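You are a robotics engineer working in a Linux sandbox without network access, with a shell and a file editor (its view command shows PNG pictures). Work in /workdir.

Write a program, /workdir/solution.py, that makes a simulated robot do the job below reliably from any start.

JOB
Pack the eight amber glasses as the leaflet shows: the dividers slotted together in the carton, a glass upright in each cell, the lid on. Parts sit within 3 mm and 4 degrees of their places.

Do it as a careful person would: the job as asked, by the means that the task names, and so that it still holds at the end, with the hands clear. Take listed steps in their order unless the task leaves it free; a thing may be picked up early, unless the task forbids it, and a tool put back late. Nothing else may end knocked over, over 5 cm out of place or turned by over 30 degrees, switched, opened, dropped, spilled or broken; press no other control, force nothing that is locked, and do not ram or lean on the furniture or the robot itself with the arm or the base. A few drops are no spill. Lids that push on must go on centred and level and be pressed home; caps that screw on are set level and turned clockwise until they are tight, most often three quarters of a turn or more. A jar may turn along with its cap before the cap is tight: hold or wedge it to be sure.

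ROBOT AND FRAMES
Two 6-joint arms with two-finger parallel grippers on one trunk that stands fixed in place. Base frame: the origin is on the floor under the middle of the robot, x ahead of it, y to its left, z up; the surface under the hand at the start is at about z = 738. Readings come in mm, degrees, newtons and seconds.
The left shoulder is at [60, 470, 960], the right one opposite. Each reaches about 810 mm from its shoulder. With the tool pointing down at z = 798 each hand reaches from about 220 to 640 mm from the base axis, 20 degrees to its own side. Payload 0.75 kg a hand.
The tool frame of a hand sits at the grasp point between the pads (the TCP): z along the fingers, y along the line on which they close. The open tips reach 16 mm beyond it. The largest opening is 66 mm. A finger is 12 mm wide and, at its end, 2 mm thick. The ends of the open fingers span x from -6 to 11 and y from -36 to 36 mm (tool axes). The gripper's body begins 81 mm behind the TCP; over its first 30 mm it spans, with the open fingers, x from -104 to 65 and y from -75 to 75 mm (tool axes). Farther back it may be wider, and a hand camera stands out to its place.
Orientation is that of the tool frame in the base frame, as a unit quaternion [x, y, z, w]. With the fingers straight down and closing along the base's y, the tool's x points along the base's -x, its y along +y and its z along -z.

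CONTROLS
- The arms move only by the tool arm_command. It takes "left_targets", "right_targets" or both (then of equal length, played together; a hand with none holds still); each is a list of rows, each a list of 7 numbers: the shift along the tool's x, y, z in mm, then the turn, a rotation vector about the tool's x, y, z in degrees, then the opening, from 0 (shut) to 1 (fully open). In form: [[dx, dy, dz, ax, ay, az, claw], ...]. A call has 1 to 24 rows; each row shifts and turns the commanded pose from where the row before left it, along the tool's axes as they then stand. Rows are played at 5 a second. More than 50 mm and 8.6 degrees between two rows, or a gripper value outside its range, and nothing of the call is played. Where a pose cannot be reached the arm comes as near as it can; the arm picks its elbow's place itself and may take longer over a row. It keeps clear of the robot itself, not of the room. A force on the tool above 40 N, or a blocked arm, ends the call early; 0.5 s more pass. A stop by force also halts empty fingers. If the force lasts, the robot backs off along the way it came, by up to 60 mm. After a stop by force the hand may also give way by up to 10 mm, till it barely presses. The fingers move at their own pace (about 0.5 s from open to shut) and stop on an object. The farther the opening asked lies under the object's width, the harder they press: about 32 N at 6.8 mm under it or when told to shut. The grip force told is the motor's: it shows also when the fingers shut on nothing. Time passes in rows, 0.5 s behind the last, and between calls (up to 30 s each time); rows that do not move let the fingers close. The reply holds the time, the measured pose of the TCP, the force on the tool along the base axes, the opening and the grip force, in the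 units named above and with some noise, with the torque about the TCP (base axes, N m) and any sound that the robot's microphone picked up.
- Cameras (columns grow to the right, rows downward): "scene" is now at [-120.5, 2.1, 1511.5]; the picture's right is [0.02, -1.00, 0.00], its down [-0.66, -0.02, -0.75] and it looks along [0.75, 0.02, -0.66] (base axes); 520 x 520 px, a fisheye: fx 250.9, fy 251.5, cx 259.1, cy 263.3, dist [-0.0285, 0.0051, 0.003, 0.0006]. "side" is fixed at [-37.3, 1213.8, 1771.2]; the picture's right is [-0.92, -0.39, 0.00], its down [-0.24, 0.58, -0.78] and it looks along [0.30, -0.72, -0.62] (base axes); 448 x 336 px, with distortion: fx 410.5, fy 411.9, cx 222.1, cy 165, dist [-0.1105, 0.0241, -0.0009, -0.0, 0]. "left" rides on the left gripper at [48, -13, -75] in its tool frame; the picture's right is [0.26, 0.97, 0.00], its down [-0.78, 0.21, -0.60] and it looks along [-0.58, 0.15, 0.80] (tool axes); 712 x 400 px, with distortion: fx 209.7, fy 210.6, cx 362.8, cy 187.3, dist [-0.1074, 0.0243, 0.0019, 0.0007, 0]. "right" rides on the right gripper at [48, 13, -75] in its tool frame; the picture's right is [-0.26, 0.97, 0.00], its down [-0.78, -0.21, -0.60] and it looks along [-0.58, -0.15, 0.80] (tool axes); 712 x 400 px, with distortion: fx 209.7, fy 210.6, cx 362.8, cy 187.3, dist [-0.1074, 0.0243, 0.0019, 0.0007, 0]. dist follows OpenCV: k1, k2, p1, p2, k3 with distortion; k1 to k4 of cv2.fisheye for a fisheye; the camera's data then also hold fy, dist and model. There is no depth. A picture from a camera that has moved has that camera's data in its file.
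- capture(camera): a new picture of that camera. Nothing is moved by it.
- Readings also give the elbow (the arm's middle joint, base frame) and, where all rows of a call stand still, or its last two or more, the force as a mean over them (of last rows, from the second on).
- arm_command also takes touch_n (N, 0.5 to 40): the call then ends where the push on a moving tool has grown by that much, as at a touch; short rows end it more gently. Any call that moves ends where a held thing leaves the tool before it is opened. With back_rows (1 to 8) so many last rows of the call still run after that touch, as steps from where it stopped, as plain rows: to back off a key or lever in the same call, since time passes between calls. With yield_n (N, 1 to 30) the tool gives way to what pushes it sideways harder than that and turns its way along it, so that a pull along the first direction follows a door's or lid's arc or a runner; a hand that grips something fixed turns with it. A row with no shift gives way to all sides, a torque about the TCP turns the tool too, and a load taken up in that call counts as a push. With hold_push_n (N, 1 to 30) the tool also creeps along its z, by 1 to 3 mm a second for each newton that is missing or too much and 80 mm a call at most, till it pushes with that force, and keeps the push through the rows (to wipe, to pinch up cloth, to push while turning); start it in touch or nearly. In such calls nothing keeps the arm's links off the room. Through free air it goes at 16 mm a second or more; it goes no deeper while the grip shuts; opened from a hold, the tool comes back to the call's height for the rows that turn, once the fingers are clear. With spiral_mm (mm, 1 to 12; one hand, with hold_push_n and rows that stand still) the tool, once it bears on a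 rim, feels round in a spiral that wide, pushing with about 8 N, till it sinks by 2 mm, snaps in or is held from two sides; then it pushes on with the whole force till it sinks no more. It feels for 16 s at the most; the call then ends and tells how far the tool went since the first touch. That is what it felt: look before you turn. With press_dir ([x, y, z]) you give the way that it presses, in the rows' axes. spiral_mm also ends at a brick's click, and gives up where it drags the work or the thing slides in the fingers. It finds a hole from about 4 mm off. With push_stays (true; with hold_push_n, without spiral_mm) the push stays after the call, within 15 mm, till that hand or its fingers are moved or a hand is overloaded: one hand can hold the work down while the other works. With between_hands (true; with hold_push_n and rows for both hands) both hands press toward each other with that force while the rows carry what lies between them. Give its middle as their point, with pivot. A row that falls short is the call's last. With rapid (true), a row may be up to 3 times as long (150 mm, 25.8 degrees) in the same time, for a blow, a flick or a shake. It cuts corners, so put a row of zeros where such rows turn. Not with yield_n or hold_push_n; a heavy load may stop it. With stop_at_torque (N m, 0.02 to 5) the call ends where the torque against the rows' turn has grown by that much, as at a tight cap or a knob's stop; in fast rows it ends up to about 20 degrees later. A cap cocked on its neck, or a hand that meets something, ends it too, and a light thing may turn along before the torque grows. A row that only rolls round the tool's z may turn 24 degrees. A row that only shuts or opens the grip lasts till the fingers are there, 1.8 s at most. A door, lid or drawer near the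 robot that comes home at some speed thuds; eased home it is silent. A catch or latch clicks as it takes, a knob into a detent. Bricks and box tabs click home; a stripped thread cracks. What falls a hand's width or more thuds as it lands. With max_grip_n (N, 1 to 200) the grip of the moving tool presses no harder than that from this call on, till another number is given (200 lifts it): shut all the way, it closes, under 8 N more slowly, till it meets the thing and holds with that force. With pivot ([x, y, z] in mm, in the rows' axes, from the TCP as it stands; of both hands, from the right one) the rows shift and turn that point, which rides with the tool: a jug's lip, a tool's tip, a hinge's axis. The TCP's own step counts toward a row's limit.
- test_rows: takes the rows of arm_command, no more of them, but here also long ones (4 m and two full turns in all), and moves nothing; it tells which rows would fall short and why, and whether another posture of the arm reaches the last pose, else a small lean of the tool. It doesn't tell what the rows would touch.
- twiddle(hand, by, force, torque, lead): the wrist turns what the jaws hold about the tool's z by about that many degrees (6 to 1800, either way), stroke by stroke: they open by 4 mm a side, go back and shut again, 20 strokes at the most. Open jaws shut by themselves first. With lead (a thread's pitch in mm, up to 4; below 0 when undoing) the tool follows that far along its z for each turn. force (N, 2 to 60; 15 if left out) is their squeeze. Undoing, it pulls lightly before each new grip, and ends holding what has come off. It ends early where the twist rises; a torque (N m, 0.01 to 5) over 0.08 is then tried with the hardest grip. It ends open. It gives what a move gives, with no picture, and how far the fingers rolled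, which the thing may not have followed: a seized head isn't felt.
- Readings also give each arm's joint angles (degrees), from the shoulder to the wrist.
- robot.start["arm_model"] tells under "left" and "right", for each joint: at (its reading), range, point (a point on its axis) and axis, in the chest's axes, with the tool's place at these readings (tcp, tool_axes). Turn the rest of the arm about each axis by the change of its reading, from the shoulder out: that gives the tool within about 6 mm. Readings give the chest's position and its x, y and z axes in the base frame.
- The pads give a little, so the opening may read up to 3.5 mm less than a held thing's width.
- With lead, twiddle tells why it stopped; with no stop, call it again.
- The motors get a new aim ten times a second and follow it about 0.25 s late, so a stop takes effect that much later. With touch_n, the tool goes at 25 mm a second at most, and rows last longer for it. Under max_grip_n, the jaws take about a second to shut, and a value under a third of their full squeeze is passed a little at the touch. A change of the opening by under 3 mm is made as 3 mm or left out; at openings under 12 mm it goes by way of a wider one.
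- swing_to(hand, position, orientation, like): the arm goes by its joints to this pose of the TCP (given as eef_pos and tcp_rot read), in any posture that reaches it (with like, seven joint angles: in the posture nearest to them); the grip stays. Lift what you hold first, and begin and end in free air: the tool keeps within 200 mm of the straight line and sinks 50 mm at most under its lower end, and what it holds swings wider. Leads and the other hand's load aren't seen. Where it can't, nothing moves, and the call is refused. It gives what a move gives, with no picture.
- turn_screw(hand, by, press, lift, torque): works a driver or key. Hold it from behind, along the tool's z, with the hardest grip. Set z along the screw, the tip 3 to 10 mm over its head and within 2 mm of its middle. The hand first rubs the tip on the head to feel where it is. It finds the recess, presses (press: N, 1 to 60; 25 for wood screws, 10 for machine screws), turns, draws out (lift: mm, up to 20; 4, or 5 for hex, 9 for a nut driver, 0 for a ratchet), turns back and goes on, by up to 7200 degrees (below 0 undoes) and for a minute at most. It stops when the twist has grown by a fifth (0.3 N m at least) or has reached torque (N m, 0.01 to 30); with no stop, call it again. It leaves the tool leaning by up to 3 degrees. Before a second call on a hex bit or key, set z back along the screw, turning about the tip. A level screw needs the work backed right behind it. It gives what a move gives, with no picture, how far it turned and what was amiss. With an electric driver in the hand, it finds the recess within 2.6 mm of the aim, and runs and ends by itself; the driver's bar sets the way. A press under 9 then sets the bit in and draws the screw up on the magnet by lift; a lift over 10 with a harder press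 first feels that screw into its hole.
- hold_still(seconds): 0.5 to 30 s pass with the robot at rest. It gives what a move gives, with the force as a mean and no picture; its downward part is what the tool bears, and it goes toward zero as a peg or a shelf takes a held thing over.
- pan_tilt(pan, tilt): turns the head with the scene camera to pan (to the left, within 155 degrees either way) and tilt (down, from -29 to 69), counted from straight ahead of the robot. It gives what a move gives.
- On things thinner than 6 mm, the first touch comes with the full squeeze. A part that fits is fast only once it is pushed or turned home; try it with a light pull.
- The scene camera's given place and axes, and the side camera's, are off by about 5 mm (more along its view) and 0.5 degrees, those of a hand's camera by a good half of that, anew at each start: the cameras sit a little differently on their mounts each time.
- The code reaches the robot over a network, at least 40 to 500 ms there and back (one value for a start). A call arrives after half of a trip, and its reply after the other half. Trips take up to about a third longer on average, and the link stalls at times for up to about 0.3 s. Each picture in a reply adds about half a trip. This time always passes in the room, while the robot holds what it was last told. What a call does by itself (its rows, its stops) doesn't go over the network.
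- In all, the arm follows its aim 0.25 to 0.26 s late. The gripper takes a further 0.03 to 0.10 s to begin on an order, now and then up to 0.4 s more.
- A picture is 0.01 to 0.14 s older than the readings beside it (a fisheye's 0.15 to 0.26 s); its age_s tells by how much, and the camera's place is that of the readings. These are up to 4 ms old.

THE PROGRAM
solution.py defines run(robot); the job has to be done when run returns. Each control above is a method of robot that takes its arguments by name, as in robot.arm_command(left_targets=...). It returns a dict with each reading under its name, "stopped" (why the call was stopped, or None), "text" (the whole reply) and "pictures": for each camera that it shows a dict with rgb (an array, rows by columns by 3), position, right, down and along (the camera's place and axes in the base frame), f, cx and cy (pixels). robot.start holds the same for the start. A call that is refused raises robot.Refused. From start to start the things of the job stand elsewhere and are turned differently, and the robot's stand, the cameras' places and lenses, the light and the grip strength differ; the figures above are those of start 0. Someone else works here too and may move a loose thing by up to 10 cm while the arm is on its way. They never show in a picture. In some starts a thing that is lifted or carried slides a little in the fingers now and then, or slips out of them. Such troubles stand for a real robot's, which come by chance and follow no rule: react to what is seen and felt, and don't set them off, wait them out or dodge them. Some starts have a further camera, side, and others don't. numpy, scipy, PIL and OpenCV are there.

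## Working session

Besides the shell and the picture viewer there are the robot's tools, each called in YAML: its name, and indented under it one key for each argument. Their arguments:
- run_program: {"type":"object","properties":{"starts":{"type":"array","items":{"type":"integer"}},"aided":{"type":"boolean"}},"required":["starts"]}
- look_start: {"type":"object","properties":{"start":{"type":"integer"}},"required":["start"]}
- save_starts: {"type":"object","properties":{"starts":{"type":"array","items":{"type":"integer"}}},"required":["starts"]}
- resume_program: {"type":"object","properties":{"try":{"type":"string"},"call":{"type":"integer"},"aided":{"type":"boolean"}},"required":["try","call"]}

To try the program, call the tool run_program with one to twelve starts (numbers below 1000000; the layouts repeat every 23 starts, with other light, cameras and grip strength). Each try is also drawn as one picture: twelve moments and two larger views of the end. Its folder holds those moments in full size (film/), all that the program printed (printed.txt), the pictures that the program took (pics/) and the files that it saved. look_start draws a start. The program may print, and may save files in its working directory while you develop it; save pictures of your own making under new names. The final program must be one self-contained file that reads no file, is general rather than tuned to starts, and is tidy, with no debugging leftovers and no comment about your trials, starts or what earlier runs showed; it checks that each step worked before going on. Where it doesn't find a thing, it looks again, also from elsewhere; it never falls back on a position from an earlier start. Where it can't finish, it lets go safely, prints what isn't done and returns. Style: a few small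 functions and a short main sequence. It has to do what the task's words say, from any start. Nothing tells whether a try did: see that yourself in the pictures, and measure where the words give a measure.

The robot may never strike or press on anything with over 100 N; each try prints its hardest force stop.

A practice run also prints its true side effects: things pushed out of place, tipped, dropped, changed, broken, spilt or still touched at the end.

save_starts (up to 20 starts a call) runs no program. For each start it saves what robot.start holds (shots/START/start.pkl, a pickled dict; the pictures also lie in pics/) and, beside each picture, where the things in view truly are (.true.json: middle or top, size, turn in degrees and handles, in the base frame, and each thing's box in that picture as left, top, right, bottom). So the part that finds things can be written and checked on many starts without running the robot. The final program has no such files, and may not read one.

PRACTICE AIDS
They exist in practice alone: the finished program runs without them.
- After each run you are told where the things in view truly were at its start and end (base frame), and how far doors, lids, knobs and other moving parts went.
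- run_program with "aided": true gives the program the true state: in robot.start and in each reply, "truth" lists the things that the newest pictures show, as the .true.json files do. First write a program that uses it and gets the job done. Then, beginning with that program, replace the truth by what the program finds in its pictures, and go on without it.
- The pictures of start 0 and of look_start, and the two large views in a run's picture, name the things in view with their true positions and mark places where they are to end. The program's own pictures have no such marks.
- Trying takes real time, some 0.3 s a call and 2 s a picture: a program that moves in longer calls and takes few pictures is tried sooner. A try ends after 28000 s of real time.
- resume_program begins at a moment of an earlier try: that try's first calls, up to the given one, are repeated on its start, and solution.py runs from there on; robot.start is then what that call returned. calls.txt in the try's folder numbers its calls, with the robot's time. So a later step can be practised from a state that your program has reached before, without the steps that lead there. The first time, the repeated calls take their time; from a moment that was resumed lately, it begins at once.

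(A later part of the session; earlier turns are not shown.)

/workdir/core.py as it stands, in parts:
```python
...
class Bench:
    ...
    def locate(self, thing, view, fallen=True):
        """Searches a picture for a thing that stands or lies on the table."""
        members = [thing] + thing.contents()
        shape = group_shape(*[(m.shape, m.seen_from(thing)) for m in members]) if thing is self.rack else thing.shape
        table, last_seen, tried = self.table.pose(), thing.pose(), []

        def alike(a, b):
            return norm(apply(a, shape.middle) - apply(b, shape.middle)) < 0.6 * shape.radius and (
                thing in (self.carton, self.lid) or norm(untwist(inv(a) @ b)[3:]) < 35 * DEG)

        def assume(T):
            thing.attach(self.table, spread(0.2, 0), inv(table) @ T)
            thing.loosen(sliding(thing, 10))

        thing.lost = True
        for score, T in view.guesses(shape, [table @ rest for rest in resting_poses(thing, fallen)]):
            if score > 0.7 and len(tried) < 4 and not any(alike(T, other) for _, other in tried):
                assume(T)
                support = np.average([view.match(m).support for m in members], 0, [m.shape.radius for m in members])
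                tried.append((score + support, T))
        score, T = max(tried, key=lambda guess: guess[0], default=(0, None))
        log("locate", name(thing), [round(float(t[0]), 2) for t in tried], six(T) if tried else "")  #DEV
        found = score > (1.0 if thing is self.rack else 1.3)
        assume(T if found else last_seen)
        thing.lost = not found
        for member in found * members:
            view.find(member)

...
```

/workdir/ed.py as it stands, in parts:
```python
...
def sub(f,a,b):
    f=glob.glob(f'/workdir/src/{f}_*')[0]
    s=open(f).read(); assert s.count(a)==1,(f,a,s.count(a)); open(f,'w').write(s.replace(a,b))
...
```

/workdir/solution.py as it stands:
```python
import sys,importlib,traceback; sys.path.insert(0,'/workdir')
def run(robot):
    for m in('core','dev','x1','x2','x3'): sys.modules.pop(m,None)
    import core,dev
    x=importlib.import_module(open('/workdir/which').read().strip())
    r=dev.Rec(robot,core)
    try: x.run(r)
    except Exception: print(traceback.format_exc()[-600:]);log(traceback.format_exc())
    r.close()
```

```bash
cd /workdir && cat src/h*.py src/i*.py; cat dev.py; cat sm.sh lg.sh ed.py build.py
```

```text
# ---------------------------------------------------------------- handling


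def take(bench, carry):
    arm, thing, how = carry.arm, carry.thing, carry.how
    arm.opening = FULL_OPENING
    overviews = [bench.aloft(thing.pose() @ carry.grip @ pose([0, 0, -back])) for back in (130, 70, 0)]
    bench.travel(arm, next((T for T in overviews if arm.margin(T) > 0), overviews[-1]))
    thing.loosen(sliding(thing, 1))
    bench.look([arm], thing, thing.parent)
    arm.opening = how.release if thing.parent is bench.carton else how.opening
    arm.move(bench.aloft(thing.pose() @ carry.grip, 125), raised(thing.pose() @ carry.grip, 30), step=20)
    bench.look([arm], thing, thing.parent)
    arm.settle(thing.pose() @ carry.grip, PAD, 1.3)
    log("at", six(inv(carry.grip) @ arm.tool.seen_from(thing)))  #DEV
    arm.grip(0, max_grip_n=how.force)
    log("grip", arm.width)  #DEV
    if not arm.holds(how.width):
        arm.grip(how.release)
        bench.report({thing} & set(bench.table.contents()))
        raise Trouble("the fingers missed a part")
    disturb(bench, thing.parent)
    thing.attach(arm.tool, spread(1, [1.5, 1.5, thing.shape is not GLASS], pose(apply(carry.grip, PAD))))


def disturb(bench, base):
    """Allows for the slight shifts of a rack or carton, and of the dividers in it, that a touch causes."""
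    if base is not bench.table:
        base.loosen(sliding(base, 0.6))
        for divider in set(base.contents()) & set(bench.dividers):
            divider.loosen(sliding(divider, 1))


def check_load(bench, carry, eyes):
    """Measures a held part and what it goes into. On the table it may be set down unseen."""
    if not carry.arm.holds(carry.how.width):
        raise Trouble("a part slipped from the fingers")
    carry.thing.loosen(sliding(carry.thing, 0.8))
    if carry.base is bench.carton:
        bench.look(eyes, carry.thing, bench.carton, *bench.dividers[:carry.thing.shape is SHORT])
    else:
        bench.measure([carry.arm.look()], [carry.thing])
    log("offset", six(carry.offset()))  #DEV


def line_up(bench, carry, eyes, height):
    play = carry.how.play[0]
    for _ in range(4):
        carry.settle(height, 0.8 * play)
        check_load(bench, carry, eyes)
        if norm(carry.offset()[:2, 3]) < play and lean(carry.offset()) < 1.5 * DEG:
            break


def feed_in(bench, carry, eyes):
    """Lowers a part into the carton stop by stop; false if it catches on the way."""
    above, *stops = carry.how.stops
    line_up(bench, carry, eyes, above)
    for height in stops:
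        carry.arm.move(carry.goal(height), step=2 if carry.thing.shape is SHORT else 5, free=False)
        disturb(bench, carry.base)
        check_load(bench, carry, eyes)
        if carry.offset()[2, 3] > height + 3 or lean(carry.offset()) > 3 * DEG:
            carry.arm.move(raised(carry.arm.tool.pose(), above - height), step=4, free=False)
            return False
    return True


def release(bench, carry):
    arm, thing, how = carry.arm, carry.thing, carry.how
    carry.settle(2.5, how.play[1] if carry.base is bench.carton else 3)
    arm.move(carry.goal(-how.press), step=2, free=False)
    log("down", six(carry.offset()))  #DEV
    offset, level = untwist(carry.offset()), np.array([1, 1, 0, 0, 0, 1])
    doubt = np.abs(offset) * (1 - level) * (carry.base is bench.carton and offset[2] > 2)
    thing.attach(carry.base, spread(0.3, 0.2) + np.diag(doubt), carry.seat @ twist(offset * level))
    thing.loosen(sliding(thing, 2))
    disturb(bench, carry.base)
    if thing.shape is LONG:
        arm.grip(8)
    arm.grip(how.release)
    arm.move(raised(arm.tool.pose(), 24), step=5)
    arm.opening = FULL_OPENING
    arm.move(bench.aloft(arm.tool.pose(), 140))


def put(bench, carry):
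    """Carries a held part to its seat, or only sets it right if it is nearly there."""
    arm, eyes = carry.arm, [carry.arm]
    far = norm(carry.offset()[:3, 3]) > 12 or carry.offset()[2, 3] > TOLERANCE
    if far:
        arm.move(raised(arm.tool.pose(), 24), step=8, free=False)
        bench.travel(arm, bench.aloft(carry.goal(0)))
    if carry.base is bench.carton:
        helper = next(other for other in bench.arms if other is not arm)
        bench.travel(helper, watching_pose(bench, helper, carry))
        eyes.append(helper)
    check_load(bench, carry, eyes)
    if carry.base is bench.table:
        arm.move(carry.goal(15), step=15)
        check_load(bench, carry, eyes)
    elif far and not any(feed_in(bench, carry, eyes) for _ in range(4)):
        raise Trouble("a part keeps catching on its way in")
    release(bench, carry)
    bench.look(eyes, carry.thing)
    log("END", six(carry.offset()), truth(bench, carry))  #DEV


def move_part(bench, carries):
    """Does the first of these carries."""
    carry = next(iter(carries), None)
    if carry is None:
        raise Trouble("no arm can reach a part or its place")
    log("== CARRY", name(carry.thing), carry.arm.side, f"cost {carry.cost:.1f} slant {slant(carry.grip) / DEG:.0f}", carry.thing.pose()[:2, 3], (carry.base.pose() @ carry.seat)[:2, 3])  #DEV
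    for arm in bench.arms:
        if arm is not carry.arm:
            bench.park(arm)
    if not bench.load(carry.arm):
        take(bench, carry)
    put(bench, carry)


def note_fall(bench, thing):
    """A part that has left the fingers lies in the carton if it was above that, else it has to be searched for."""
    above = thing.seen_from(bench.carton)
    thing.attach(bench.table, spread(0, 0))
    thing.lost = True
    if thing is not bench.carton and np.all(np.abs(above[:2, 3]) < [105, 45]):
        thing.attach(bench.carton, spread(5, 3), flat(*above[:2, 3], bearing(above[:, 0]), FLOOR))


def recover(bench):
    """Brings both hands clear; what one still holds stays in it."""
    for arm in bench.arms:
        load = bench.load(arm)
        if load and not arm.holds(HANDLING[load.shape].width):
            note_fall(bench, load)
            with suppress(Trouble):
                arm.grip(HANDLING[load.shape].release)
        arm.move(bench.aloft(arm.tool.pose()), step=8)
    for arm in bench.arms:
        if not bench.load(arm):
            bench.park(arm)
# ---------------------------------------------------------------- the job

LONG_SEAT, LID_SEAT = flat(0, 0, z=FLOOR), flat(0, 0, z=27.3)
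SHORT_SEATS = [flat(x, 0, 90 * DEG, FLOOR) for x in (0, PITCH, -PITCH)]


def miss(bench, thing, seat):
    """How far a thing is from a seat in the carton, with each degree counted as 0.75 mm."""
    if thing.lost or thing.parent is not bench.carton:
        return np.inf
    offset = inv(seat) @ thing.local()
    turn = 0 if thing.shape is GLASS else abs(wrap(bearing(offset[:, 0]), np.pi))
    return max(norm(apply(offset, thing.shape.middle) - thing.shape.middle), 0.75 * max(lean(offset), turn) / DEG)


def cells(bench):
    """The glasses' seats, row by row, those farthest from the left arm first."""
    x, y, _ = np.where(apply(inv(bench.carton.pose()), bench.arms[1].shoulder) > 0, PITCH, -PITCH)
    return [flat(x * column, y * row, z=FLOOR) for row in (-0.5, 0.5) for column in (-1.5, -0.5, 0.5, 1.5)]


def inspect(bench):
    """Lets each hand's camera measure the carton and what is in it from two sides."""
    wanted = [bench.carton] + ([bench.lid] if bench.lid in bench.carton.contents() else bench.carton.contents())
    missing = set(wanted)
    for thing in wanted[1:]:
        thing.loosen(sliding(thing, 1.5))
    for arm in bench.arms:
        for other in bench.arms:
            bench.park(other)
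        for swing in (-20, 20):
            bench.travel(arm, bench.lookout(arm, bench.carton.pose()[:3, 3], swing))
            missing &= bench.measure([arm.look()], wanted)
    bench.report(missing)
    log("INSPECT", report(bench))  #DEV


def survey(bench):
    if not bench.complete():
        raise Trouble("not all parts are in sight")
    inspect(bench)
    return True


def bring_carton(bench):
    """Moves the carton to where both arms reach into it; true if it stands there already."""
    place, in_the_way = best_carton_place(bench)
    if bench.in_hand():
        in_the_way = [thing for thing in bench.in_hand() if thing is not bench.carton]
    if in_the_way:
        footprint = apply(place, grid(range(-140, 141, 20), range(-80, 81, 20)))
        move_part(bench, plan_set_down(bench, in_the_way, footprint))
    elif place is not None:
        move_part(bench, plan_carries(bench, bench.carton, bench.table, [place]))
    return place is None


def fill(bench, things, seat):
    """Brings one of the things to a seat in the carton, or corrects the one that sits badly there."""
    chosen = (bench.in_hand() or [thing for thing in things if miss(bench, thing, seat) < 25]
              or [thing for thing in things if thing.known() and thing.parent is not bench.carton])
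    if not chosen:
        raise Trouble("a part is not in sight")
    carries = [carry for thing in chosen if not lying(thing) for carry in plan_carries(bench, thing, bench.carton, [seat])]
    carries.sort(key=lambda carry: carry.cost - 4 * slant(carry.grip) ** 2)     # far ones first, while there is room
    if chosen[0].shape is GLASS:
        carries = [carry for carry in carries if slant(carry.grip) < 52 * DEG] or plan_set_down(bench, chosen)
    move_part(bench, carries)


def pack(bench, things, seats):
    """Fills the first seat that lacks its thing; true once all are seen to sit well."""
    def open_seats():
        return [seat for seat in seats if min(miss(bench, thing, seat) for thing in things) > TOLERANCE]

    if open_seats():
        fill(bench, things, open_seats()[0])
    if not open_seats():
        inspect(bench)
    return not open_seats()


def see_through(bench, step):
    """Repeats a step, with a fresh look each time, until it reports that it is done."""
    troubles = 0
    for _ in range(22):
        try:
            if troubles or not bench.complete():
                recover(bench)
            bench.review()
            if step(bench):
                return
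            troubles = 0
        except (Trouble, bench.robot.Refused) as trouble:
            log("TROUBLE", trouble)  #DEV
            troubles += 1
            if troubles == 5:
                raise Trouble(trouble) from None
            print(f"Trying again: {trouble}.")
    raise Trouble("a part does not stay in its place")


def withdraw(bench):
    """Sets down whatever is still held, and takes the hands away."""
    for _ in range(3):
        with suppress(Trouble, bench.robot.Refused):
            for arm in filter(bench.load, bench.arms):
                if bench.load(arm).seen_from(bench.table)[2, 3] < 20:
                    arm.grip(FULL_OPENING)
            recover(bench)
            if bench.in_hand():
                move_part(bench, plan_set_down(bench, bench.in_hand()))


STEPS = {
    "finding the parts": survey,
    "bringing the carton within reach": bring_carton,
    "the long divider": lambda bench: pack(bench, bench.dividers[:1], [LONG_SEAT]),
    "the short dividers": lambda bench: pack(bench, bench.dividers[1:], SHORT_SEATS),
    "the glasses": lambda bench: pack(bench, bench.glasses, cells(bench)),
    "the lid": lambda bench: pack(bench, [bench.lid], [LID_SEAT]),
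}


def run(robot):
    bench, to_do = Bench(robot), list(STEPS)
    try:
        while to_do:
            see_through(bench, STEPS[to_do[0]])
            to_do.pop(0)
    except Trouble as trouble:
        print(f"Stopping: {trouble}.")
    withdraw(bench)
    print(f"Not done: {', '.join(to_do)}." if to_do else "The glasses are packed.")
    log("FINISHED", to_do)  #DEV
"""Development wrapper: logs calls, saves overlays of every match."""
import copy,re,os,pickle,time,cv2,numpy as np,builtins
np.set_printoptions(precision=1,suppress=True,linewidth=200)
class S: pass
def log(*a):
    print(f'[{S.n}|{S.pic}]',re.sub(r'\[ ','[',re.sub(r' +',' ',re.sub(r'(?<![0-9])0\.(?=[0-9])','.',' '.join(map(str,a))))).replace('-0. ','0 ').replace('. ',' ').replace(' ]',']'),file=S.f);S.f.flush()
builtins.log=log
class Rec:
    def __init__(s,robot,core,out='.'):
        s.r=robot;s.start=robot.start;s.Refused=robot.Refused;s.calls=[];S.n=0;S.pic=0;S.f=open(out+'/log.txt','w');S.out=out;S.views=[];S.rec=s;S.core=core
        os.makedirs(out+'/dbg',exist_ok=True);s.truth=robot.start.get('truth')
        V=core.View
        if not hasattr(V,'m0'):
            V.m0=V.match;V.i0=V.__init__
            def init(v,*a):
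                V.i0(v,*a);v.no=S.pic;v.tr={};S.views.append(v)
            def match(v,t,*a,**k):
                v.trace=None;r=v.last=V.m0(v,t,*a,**k)
                if v.trace is not None and (t not in v.tr or r[0]>v.tr[t][1]+.1): v.tr[t]=(v.trace,r[0],name(t))
                return r
            V.__init__=init;V.match=match
            B=core.Bench;B.i0=B.__init__
            def binit(b,*a): B.i0(b,*a);S.bench=b
            B.__init__=binit
        S.snaps=open(out+'/snaps.pkl','wb');S.callf=open(out+'/calls.pkl','wb');pickle.dump(s.start,S.callf)
    def __getattr__(s,k):
        def f(**kw):
            S.n+=1
            if k!='capture': flush()
            try: r=getattr(s.r,k)(**kw)
            except s.Refused as e:
                pickle.dump((k,kw,str(e)),S.callf);log('REFUSED',k,e);raise
            if k=='capture': S.pic+=1
            if r.get('truth'): s.truth=r['truth']
            q=dict(r);q['pictures']={c:{**p,'rgb':cv2.imencode('.png',p['rgb'])[1]} for c,p in (r.get('pictures') or {}).items()}
            if k=='capture': pickle.dump((S.pic,S.n,kw['camera'],q,snapshot(S.bench)),S.snaps);S.snaps.flush()
            pickle.dump((k,kw,{**q,'pictures':{}}),S.callf);S.callf.flush()
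            odd=[l for l in r['text'].split('\n') if not l.startswith(('t:','left_','right_','chest','head','stops so','right joints','left joints'))]
            if odd and k!='capture': log('TEXT',odd,r.get('stopped'))
            return r
        return f
    def close(s):
        flush()
def name(t):
    for n in('CARTON','LID','GLASS','LONG','SHORT','BLOCK'):
        if t.shape is getattr(S.core,n): return n.lower()
    return 'finger'
builtins.name=name
def flush():
    for v in S.views:
        im=cv2.resize(v.lens['rgb'][...,::-1],None,fx=2,fy=2,interpolation=cv2.INTER_CUBIC);hand=im.shape[1]==1424
        if hand: im=cv2.rotate(im,cv2.ROTATE_180)
        for (px,h),su,nm in v.tr.values():
            P=(px+.5)*2
            if hand: P=np.array(im.shape[1::-1])-P
            for p,k in zip(P,h): im[int(p[1])-1:int(p[1])+1,int(p[0])-1:int(p[0])+1]=(0,255,0) if k>.25 else (255,0,255)
            cv2.putText(im,f'{su:.2f}'[1:],tuple(P.mean(0).astype(int)),0,.5,(255,255,0),1)
        cv2.imwrite(f'{S.out}/dbg/{v.no:03d}.jpg',im,[cv2.IMWRITE_JPEG_QUALITY,92])
    S.views=[]
def six(T):
    return (S.core.untwist(T)*[1,1,1,57.3,57.3,57.3]).round(1)
builtins.six=six

NAMES=dict(carton='glassware carton',lid='carton lid',long='long divider',short='short divider',glass='amber glass')
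def truth(bench,carry):
    c=S.core;T=S.rec.truth or [];C=[t for t in T if t['name']=='glassware carton']
    L=[t for t in T if t['name']==NAMES[name(carry.thing)]]
    if not L or not C: return ''
    B=c.flat(0,0,0,C[0]['centre'][2]-30)
    if carry.base is bench.carton:
        y=c.bearing(bench.carton.pose()[:,0]);B=c.flat(*C[0]['centre'][:2],y+c.wrap(C[0]['yaw']*c.DEG-y,np.pi),C[0]['centre'][2]-30)
    e=[(c.apply(c.inv(B@carry.seat),t['centre'])-carry.thing.shape.middle,t.get('tilt')) for t in L]
    return 'TRUE %s %s'%min(e,key=lambda e:np.linalg.norm(e[0]))
builtins.truth=truth

def snapshot(b):
    F=b.belief.frames
    return dict(x=b.belief.x.copy(),P=b.belief.P.astype(np.float32),frames=[(f.anchor,F.index(f.parent) if f.parent else None,f.lost) for f in F],
      arms=[(a.joints.read,a.command,a.opening,0,dict(aim=a.aim,trim=a.trim,slack=a.slack),a.camera.gains) for a in b.arms],head=b.head and b.head.gains)
def stream(path):
    with open(path,'rb') as f:
        while True:
            try: yield pickle.load(f)
            except EOFError: return
def picture(q,cam): return {**q['pictures'][cam],'rgb':cv2.imdecode(q['pictures'][cam]['rgb'],1)}
def restore(core,start,snap,robot=None):
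    no,n,cam,q,s=snap
    class R: pass
    r=R();r.start=start;r.pan_tilt=lambda **k:0;b=core.Bench(r);b.robot=robot;S.core=core
    if s['head'] is not None:
        b.head=core.Camera(b.belief,None,start['pictures']['scene'],core.spread(1,1));b.head.gains=s['head']
    F=b.belief.frames;b.belief.x=s['x'].copy();b.belief.P=s['P'].astype(float)
    for a in b.arms:
        if 'left_width' in q: a.note(q)
    for f,(a,p,l) in zip(F,s['frames']): f.anchor,f.parent,f.lost=a,(None if p is None else F[p]),l
    for a,t in zip(b.arms,s['arms']): a.joints.read,a.command,a.opening,_,d,a.camera.gains=t;"trim" in d and a.__dict__.update(d)
    return b,core.View(picture(q,cam),b.head if cam=='scene' else b.arms[cam=='left'].camera) if b.head else None

def report(b):
    """Belief and truth of all that is in the carton."""
    c=S.core;T=S.rec.truth or [];C=[t for t in T if t['name']=='glassware carton'];o=[]
    if C: y=c.bearing(b.carton.pose()[:,0]);y+=c.wrap(C[0]['yaw']*c.DEG-y,np.pi);B=c.flat(*C[0]['centre'][:2],c.bearing(b.carton.pose()[:,0]),C[0]['centre'][2]-30)
    for t in b.carton.contents():
        m=c.apply(t.local(),t.shape.middle);g=t.shape is c.GLASS;s=np.round((m[:2]-30*g)/60)*60+30*g
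        o.append(f"{name(t)[0]}{(m[:2]-s).round(1)}"+('' if g else f"{c.wrap(c.bearing(t.local()[:,0]),np.pi/2)/c.DEG:.1f}"))
        L=[(c.apply(c.inv(B),u['centre'])[:2]-s,u) for u in T if u['name']==NAMES[name(t)]] if C else []
        if L: e,u=min(L,key=lambda e:np.linalg.norm(e[0]));o[-1]+=f"={e.round(1)}"+('' if g else f"{c.wrap(u['yaw']*c.DEG-y,np.pi/2)/c.DEG:.0f}")
    return ' '.join(o)
builtins.report=report
#!/bin/bash
# summary of a batch
for d in runs/$1*; do echo "${d: -3} carries $(grep -c CARRY $d/log.txt) $(tail -n 3 $d/log.txt | grep -E 'FINISHED|Error|Trouble' | cut -c1-100)"; grep -E "TROUBLE|TEXT" $d/log.txt | cut -c1-130 | head -${2:-5}; done
#!/bin/bash
# lg.sh RUN FROMPIC TOPIC
awk -F'[][|]' -v a=$2 -v b=$3 '$3>=a && $3<=b' runs/$1/log.txt | sed -E 's/ [lbsgc]0\b//g' | cut -c1-${4:-150}
import glob
def sub(f,a,b):
    f=glob.glob(f'/workdir/src/{f}_*')[0]
    s=open(f).read(); assert s.count(a)==1,(f,a,s.count(a)); open(f,'w').write(s.replace(a,b))
def between(f,a,b,new):
    f=glob.glob(f'/workdir/src/{f}_*')[0]
    s=open(f).read(); assert s.count(a)==1,(f,a); i=s.index(a); j=s.index(b,i+len(a)) if b else len(s); open(f,'w').write(s[:i]+new+s[j:])
import glob,sys
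src='\n\n'.join(open(f).read() for f in sorted(glob.glob('/workdir/src/*.py')))
open('/workdir/core.py','w').write(src)
if 'final' in sys.argv:
    open('/workdir/solution.py','w').write(''.join(l for l in src.splitlines(True) if '#DEV' not in l))
```

```bash
cd /workdir && export OPENBLAS_NUM_THREADS=1 && cat > /tmp/e.py <<'E'
from ed import *
sub('f',"for member in found * members:","for member in members if found else ():")
E
python3 - < /tmp/e.py; python3 build.py; cat t25.py; cp solution.py bak/stub.py; ls runs | tail -30; df -h . | tail -1
```

```text
"""First review of saved runs, against the truth."""
import sys,glob,core,dev,builtins
from core import *
dev.S.core=core
class R: pass
for d in sorted(glob.glob(f'runs/{sys.argv[1]}*')):
    r=R();r.start=next(dev.stream(d+'/calls.pkl'));sn=next(dev.stream(d+'/snaps.pkl'));b=dev.restore(core,r.start,sn,r)[0];sc=[]
    builtins.log=lambda *a:sc.append(max(a[2],default=0));r.capture=lambda camera:{'pictures':{'scene':dev.picture(sn[3],'scene')}}
    b.review();T=sn[3]['truth']
    e=[min(norm((apply(t.pose(),t.shape.middle)-u['centre'])[:2]) for u in T if u['name']==dev.NAMES[name(t)]) if t.known() else 999 for t in b.things if t is not b.rack]
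    print(d[-3:],'scores',*sc[:3],min(sc[3:]),'err',np.round(e).astype(int))
016_start111
016_start112
016_start113
016_start114
016_start115
016_start116
017_start114
018_start105
018_start109
018_start114
018_start115
019_start105
019_start114
020_start105
021_start207
021_start208
021_start209
021_start210
021_start211
021_start212
021_start213
021_start214
021_start215
021_start216
021_start217
021_start218
022_start209
022_start211
022_start214
022_start217
/dev/vda        252G  8.7G   73G  11% /
```

```bash
cd /workdir && export OPENBLAS_NUM_THREADS=1 && time python3 t25.py 021 2>&1 | tail -14; cat runs/022_start209/log.txt | head -20
```

```text
207 scores 1.71 1.82 1.23 1.67 err [ 8  1  4  4  5  4  7  5  9  8  8  8  8 13]
208 scores 1.68 1.82 1.16 1.79 err [12 16 17 15 15 14  6 11  5  8  8 10  8  5]
209 scores 1.71 1.81 1.19 1.61 err [14 10 13 14 14 13 19 21 18 23 17 16 24 22]
210 scores 1.7 1.64 1.17 1.51 err [1 6 3 3 2 2 6 7 3 6 4 4 7 1]
211 scores 1.76 1.67 1.19 1.73 err [15 14 14 14 15 15 22 17 22 14 18 23 17 15]
212 scores 1.73 1.75 1.19 1.61 err [12 12 12 13 13 13 13 15 13 15 15 16 16 15]
213 scores 1.76 1.71 1.22 1.71 err [ 7  7  3  3  3  3 12 10 12  9 11 11  6  7]
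214 scores 1.53 1.73 1.14 1.56 err [6 3 3 4 4 4 7 6 5 7 7 6 8 4]
215 scores 1.78 1.9 1.14 1.76 err [1 3 2 2 2 2 5 6 5 7 6 5 4 4]
216 scores 1.61 1.72 1.21 1.81 err [11  6  8  9  9 10 15 13 20 21 19 15 18 20]
217 scores 1.6 1.7 1.16 1.52 err [11 11 11 11 11 11 14 13 13 15 14 21 19 18]
218 scores 1.68 1.73 1.19 1.67 err [2 7 5 4 3 1 3 6 6 4 2 3 6 4]
[6|1] locate carton [1.68, 1.46] [390.3 -78.7 740 0 0 -6]
[6|1] Traceback (most recent call last):
 File "solution.py", line 7, in run
 try: x.run(r)
 ~~~~~^^^
 File "/workdir/x3.py", line 12, in run
 b=Bench(robot);recover(b);b.review();inspect(b);rng=np.random.default_rng(1)
 ~~~~~~~~^^
 File "/workdir/core.py", line 901, in review
 self.locate(thing, view, fallen=not first)
 ~~~~~~~~~~~^^^^^^^^^^^^^^^^^^^^^^^^^^^^^^^
 File "/workdir/core.py", line 885, in locate
 for member in found * members:
 ~~~~~~^~~~~~~~~
TypeError: can't multiply sequence by non-int of type 'numpy.bool'

real	1m8.049s
user	1m3.187s
sys	0m4.607s
```

run_program:
  starts: [209,211,214,217]
  aided: true

```text
start 209: the program ran to its end; ended at 819 s after 358 calls; force stops 0; side effects: cell glass3 was dropped, not set down; cell glass8 was dropped, not set down; cell glass5 was dropped, not set down; cell glass7 was dropped, not set down; picture: runs/023_start209/film.png
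truly, at the start (base frame, mm): glassware carton middle [382.0, -92.0, 770.0], turned -3.0 degrees; long divider middle [498.0, -323.0, 774.0], turned -2.0 degrees; short divider middle [502.0, -227.0, 774.0], turned -2.0 degrees; short divider middle [500.0, -259.0, 774.0], turned -2.0 degrees; short divider middle [499.0, -291.0, 774.0], turned -2.0 degrees; amber glass middle [604.0, 301.0, 780.0], turned -55.0 degrees; amber glass middle [619.0, -76.0, 780.0], turned -179.0 degrees; amber glass middle [364.0, 395.0, 780.0], turned 148.0 degrees; amber glass middle [363.0, 252.0, 780.0], turned -138.0 degrees; amber glass middle [650.0, 215.0, 780.0], turned -85.0 degrees; amber glass middle [545.0, 68.0, 780.0], turned -156.0 degrees; amber glass middle [287.0, 88.0, 780.0], turned 105.0 degrees; amber glass middle [521.0, 258.0, 780.0], turned -25.0 degrees; carton lid middle [553.0, -520.0, 785.0], turned -48.0 degrees; slotted block middle [500.0, -275.0, 751.0], turned -2.0 degrees; arrow block middle [457.0, 453.0, 769.0], turned -90.0 degrees
truly, at the end (base frame, mm): glassware carton middle [379.0, -121.0, 770.0], turned 2.0 degrees; long divider middle [498.0, -323.0, 774.0], turned -2.0 degrees; short divider middle [502.0, -227.0, 774.0], turned -2.0 degrees; short divider middle [500.0, -259.0, 774.0], turned -2.0 degrees; short divider middle [499.0, -291.0, 774.0], turned -2.0 degrees; amber glass middle [604.0, 301.0, 780.0], turned -55.0 degrees; amber glass middle [619.0, -76.0, 780.0], turned -179.0 degrees; amber glass middle [495.0, 362.0, 780.0], turned 148.0 degrees; amber glass middle [363.0, 252.0, 780.0], turned -138.0 degrees; amber glass middle [436.0, 73.0, 780.0], turned -152.0 degrees; amber glass middle [545.0, 68.0, 780.0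], turned -156.0 degrees; amber glass middle [337.0, 350.0, 780.0], turned 146.0 degrees; amber glass middle [499.0, 236.0, 780.0], turned -35.0 degrees; carton lid middle [553.0, -520.0, 785.0], turned -48.0 degrees; arrow block middle [457.0, 453.0, 769.0], turned -90.0 degrees; letter f block middle [463.0, 533.0, 769.0], turned -97.0 degrees
Trying again: no arm can reach a part or its place.
Trying again: a part is not where it should be.
Trying again: a part is not where it should be.
Trying again: no arm can reach a part or its place.
Trying again: no arm can reach a part or its place.
Trying again: a part is not where it should be.
Trying again: a part is not where it should be.
Trying again: no arm can reach a part or its place.
Trying again: a part is not where it should be.
Trying again: no arm can reach a part or its place.
Trying again: no arm can reach a part or its place.
Trying again: no arm can reach a part or its place.

start 211: the program ran to its end; ended at 425 s after 200 calls; force stops 0; side effects: cell glass4 was dropped, not set down; cell glass5 was dropped, not set down; cell glass2 was dropped, not set down; cell glass1 was dropped, not set down; picture: runs/023_start211/film.png
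truly, at the start (base frame, mm): glassware carton middle [494.0, 40.0, 762.0], turned -84.0 degrees; long divider middle [526.0, -219.0, 766.0], turned 7.0 degrees; short divider middle [514.0, -124.0, 766.0], turned 7.0 degrees; short divider middle [518.0, -156.0, 766.0], turned 7.0 degrees; short divider middle [522.0, -187.0, 766.0], turned 7.0 degrees; amber glass middle [314.0, 296.0, 772.0], turned 63.0 degrees; amber glass middle [491.0, 232.0, 772.0], turned -10.0 degrees; amber glass middle [615.0, 430.0, 772.0], turned 128.0 degrees; amber glass middle [624.0, 172.0, 772.0], turned 174.0 degrees; amber glass middle [292.0, 45.0, 772.0], turned -80.0 degrees; amber glass middle [343.0, 449.0, 772.0], turned -117.0 degrees; amber glass middle [605.0, 334.0, 772.0], turned 22.0 degrees; amber glass middle [615.0, 65.0, 772.0], turned -93.0 degrees; carton lid middle [606.0, -359.0, 777.0], turned 32.0 degrees; slotted block middle [520.0, -172.0, 743.0], turned 7.0 degrees
truly, at the end (base frame, mm): glassware carton middle [494.0, 40.0, 762.0], turned -84.0 degrees; long divider middle [526.0, -219.0, 766.0], turned 7.0 degrees; short divider middle [514.0, -124.0, 766.0], turned 7.0 degrees; short divider middle [518.0, -156.0, 766.0], turned 7.0 degrees; short divider middle [522.0, -187.0, 766.0], turned 7.0 degrees; amber glass middle [353.0, 239.0, 772.0], turned 1.0 degrees; amber glass middle [455.0, 332.0, 772.0], turned 0.0 degrees; amber glass middle [615.0, 430.0, 772.0], turned 128.0 degrees; amber glass middle [348.0, -67.0, 772.0], turned 144.0 degrees; amber glass middle [346.0, 95.0, 772.0], turned -71.0 degrees; amber glass middle [343.0, 449.0, 772.0], turned -117.0 degrees; amber glass middle [605.0, 334.0, 772.0], turned 22.0 degrees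; amber glass middle [615.0, 65.0, 772.0], turned -93.0 degrees; carton lid middle [606.0, -359.0, 777.0], turned 32.0 degrees; arrow block middle [389.0, 532.0, 761.0], turned -79.0 degrees; letter f block middle [380.0, 611.0, 761.0], turned -87.0 degrees

start 214: the program ran to its end; ended at 685 s after 326 calls; force stops 3, the hardest at 57 N; side effects: cell glass1 was dropped, not set down; cell glass4 was dropped, not set down; cell glass3 was dropped, not set down; picture: runs/023_start214/film.png
truly, at the start (base frame, mm): glassware carton middle [380.0, -138.0, 779.0], turned 101.0 degrees; long divider middle [603.0, -229.0, 783.0], turned 33.0 degrees; short divider middle [552.0, -148.0, 783.0], turned 33.0 degrees; short divider middle [569.0, -175.0, 783.0], turned 33.0 degrees; short divider middle [586.0, -202.0, 783.0], turned 33.0 degrees; amber glass middle [512.0, 309.0, 789.0], turned -158.0 degrees; amber glass middle [493.0, 157.0, 789.0], turned 71.0 degrees; amber glass middle [535.0, 235.0, 789.0], turned 83.0 degrees; amber glass middle [275.0, 217.0, 789.0], turned 149.0 degrees; amber glass middle [577.0, 164.0, 789.0], turned -90.0 degrees; amber glass middle [442.0, 61.0, 789.0], turned -59.0 degrees; amber glass middle [675.0, 250.0, 789.0], turned 81.0 degrees; amber glass middle [559.0, -8.0, 789.0], turned -5.0 degrees; carton lid middle [476.0, -450.0, 794.0], turned 9.0 degrees; slotted block middle [577.0, -188.0, 760.0], turned 33.0 degrees
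truly, at the end (base frame, mm): glassware carton middle [380.0, -138.0, 779.0], turned 101.0 degrees; long divider middle [603.0, -229.0, 783.0], turned 33.0 degrees; short divider middle [552.0, -148.0, 783.0], turned 33.0 degrees; short divider middle [569.0, -175.0, 783.0], turned 33.0 degrees; short divider middle [586.0, -202.0, 783.0], turned 33.0 degrees; amber glass middle [374.0, 358.0, 789.0], turned -160.0 degrees; amber glass middle [493.0, 157.0, 789.0], turned 71.0 degrees; amber glass middle [349.0, 174.0, 789.0], turned 140.0 degrees; amber glass middle [316.0, 278.0, 789.0], turned -157.0 degrees; amber glass middle [577.0, 164.0, 789.0], turned -90.0 degrees; amber glass middle [442.0, 61.0, 789.0], turned -59.0 degrees; amber glass middle [675.0, 250.0, 789.0], turned 81.0 degrees; amber glass middle [628.0, 376.0, 789.0], turned 35.0 degrees; carton lid middle [476.0, -450.0, 794.0], turned 9.0 degrees; arrow block middle [391.0, 502.0, 778.0], turned -81.0 degrees; letter u block middle [500.0, 510.0, 778.0], turned -90.0 degrees
Trying again: no arm can reach a part or its place.
Trying again: no arm can reach a part or its place.
Trying again: no arm can reach a part or its place.
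Trying again: no arm can reach a part or its place.
Trying again: the left arm was stopped: stopped in row 10 (left hand): the force on the tool passed its limit at 57 N (the readings are from after the stop); the commanded pose is now the measured one.
Trying again: the left arm was stopped: stopped in row 14 (left hand): the force on the tool passed its limit at 40 N (the readings are from after the stop); the commanded pose is now the measured one.
Trying again: the left arm was stopped: stopped in row 14 (left hand): the force on the tool passed its limit at 40 N (the readings are from after the stop); the commanded pose is now the measured one.

start 217: the program ran to its end; ended at 597 s after 281 calls; force stops 0; side effects: cell glass7 was dropped, not set down; cell glass5 was dropped, not set down; cell glass1 was dropped, not set down; cell glass8 was dropped, not set down; picture: runs/023_start217/film.png
truly, at the start (base frame, mm): glassware carton middle [431.0, -88.0, 771.0], turned -8.0 degrees; long divider middle [525.0, -335.0, 775.0], turned 4.0 degrees; short divider middle [519.0, -239.0, 775.0], turned 4.0 degrees; short divider middle [521.0, -271.0, 775.0], turned 4.0 degrees; short divider middle [523.0, -303.0, 775.0], turned 4.0 degrees; amber glass middle [638.0, 45.0, 781.0], turned -18.0 degrees; amber glass middle [567.0, 139.0, 781.0], turned -140.0 degrees; amber glass middle [467.0, 160.0, 781.0], turned -82.0 degrees; amber glass middle [493.0, 84.0, 781.0], turned 128.0 degrees; amber glass middle [583.0, 239.0, 781.0], turned 19.0 degrees; amber glass middle [655.0, 166.0, 781.0], turned 133.0 degrees; amber glass middle [644.0, -95.0, 781.0], turned 95.0 degrees; amber glass middle [406.0, 313.0, 781.0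], turned -14.0 degrees; carton lid middle [619.0, -504.0, 786.0], turned -158.0 degrees; slotted block middle [522.0, -287.0, 752.0], turned 4.0 degrees
truly, at the end (base frame, mm): glassware carton middle [431.0, -88.0, 771.0], turned -8.0 degrees; long divider middle [525.0, -335.0, 775.0], turned 4.0 degrees; short divider middle [519.0, -239.0, 775.0], turned 4.0 degrees; short divider middle [521.0, -271.0, 775.0], turned 4.0 degrees; short divider middle [523.0, -303.0, 775.0], turned 4.0 degrees; amber glass middle [505.0, 237.0, 760.0], turned -81.0 degrees; amber glass middle [567.0, 139.0, 781.0], turned -140.0 degrees; amber glass middle [467.0, 160.0, 781.0], turned -82.0 degrees; amber glass middle [493.0, 84.0, 781.0], turned 128.0 degrees; amber glass middle [308.0, 284.0, 781.0], turned -113.0 degrees; amber glass middle [655.0, 166.0, 781.0], turned 133.0 degrees; amber glass middle [344.0, 180.0, 781.0], turned -118.0 degrees; amber glass middle [560.0, 352.0, 781.0], turned -4.0 degrees; carton lid middle [619.0, -504.0, 786.0], turned -158.0 degrees; arrow block middle [478.0, 428.0, 770.0], turned -84.0 degrees; letter f block middle [476.0, 506.0, 770.0], turned -92.0 degrees
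```

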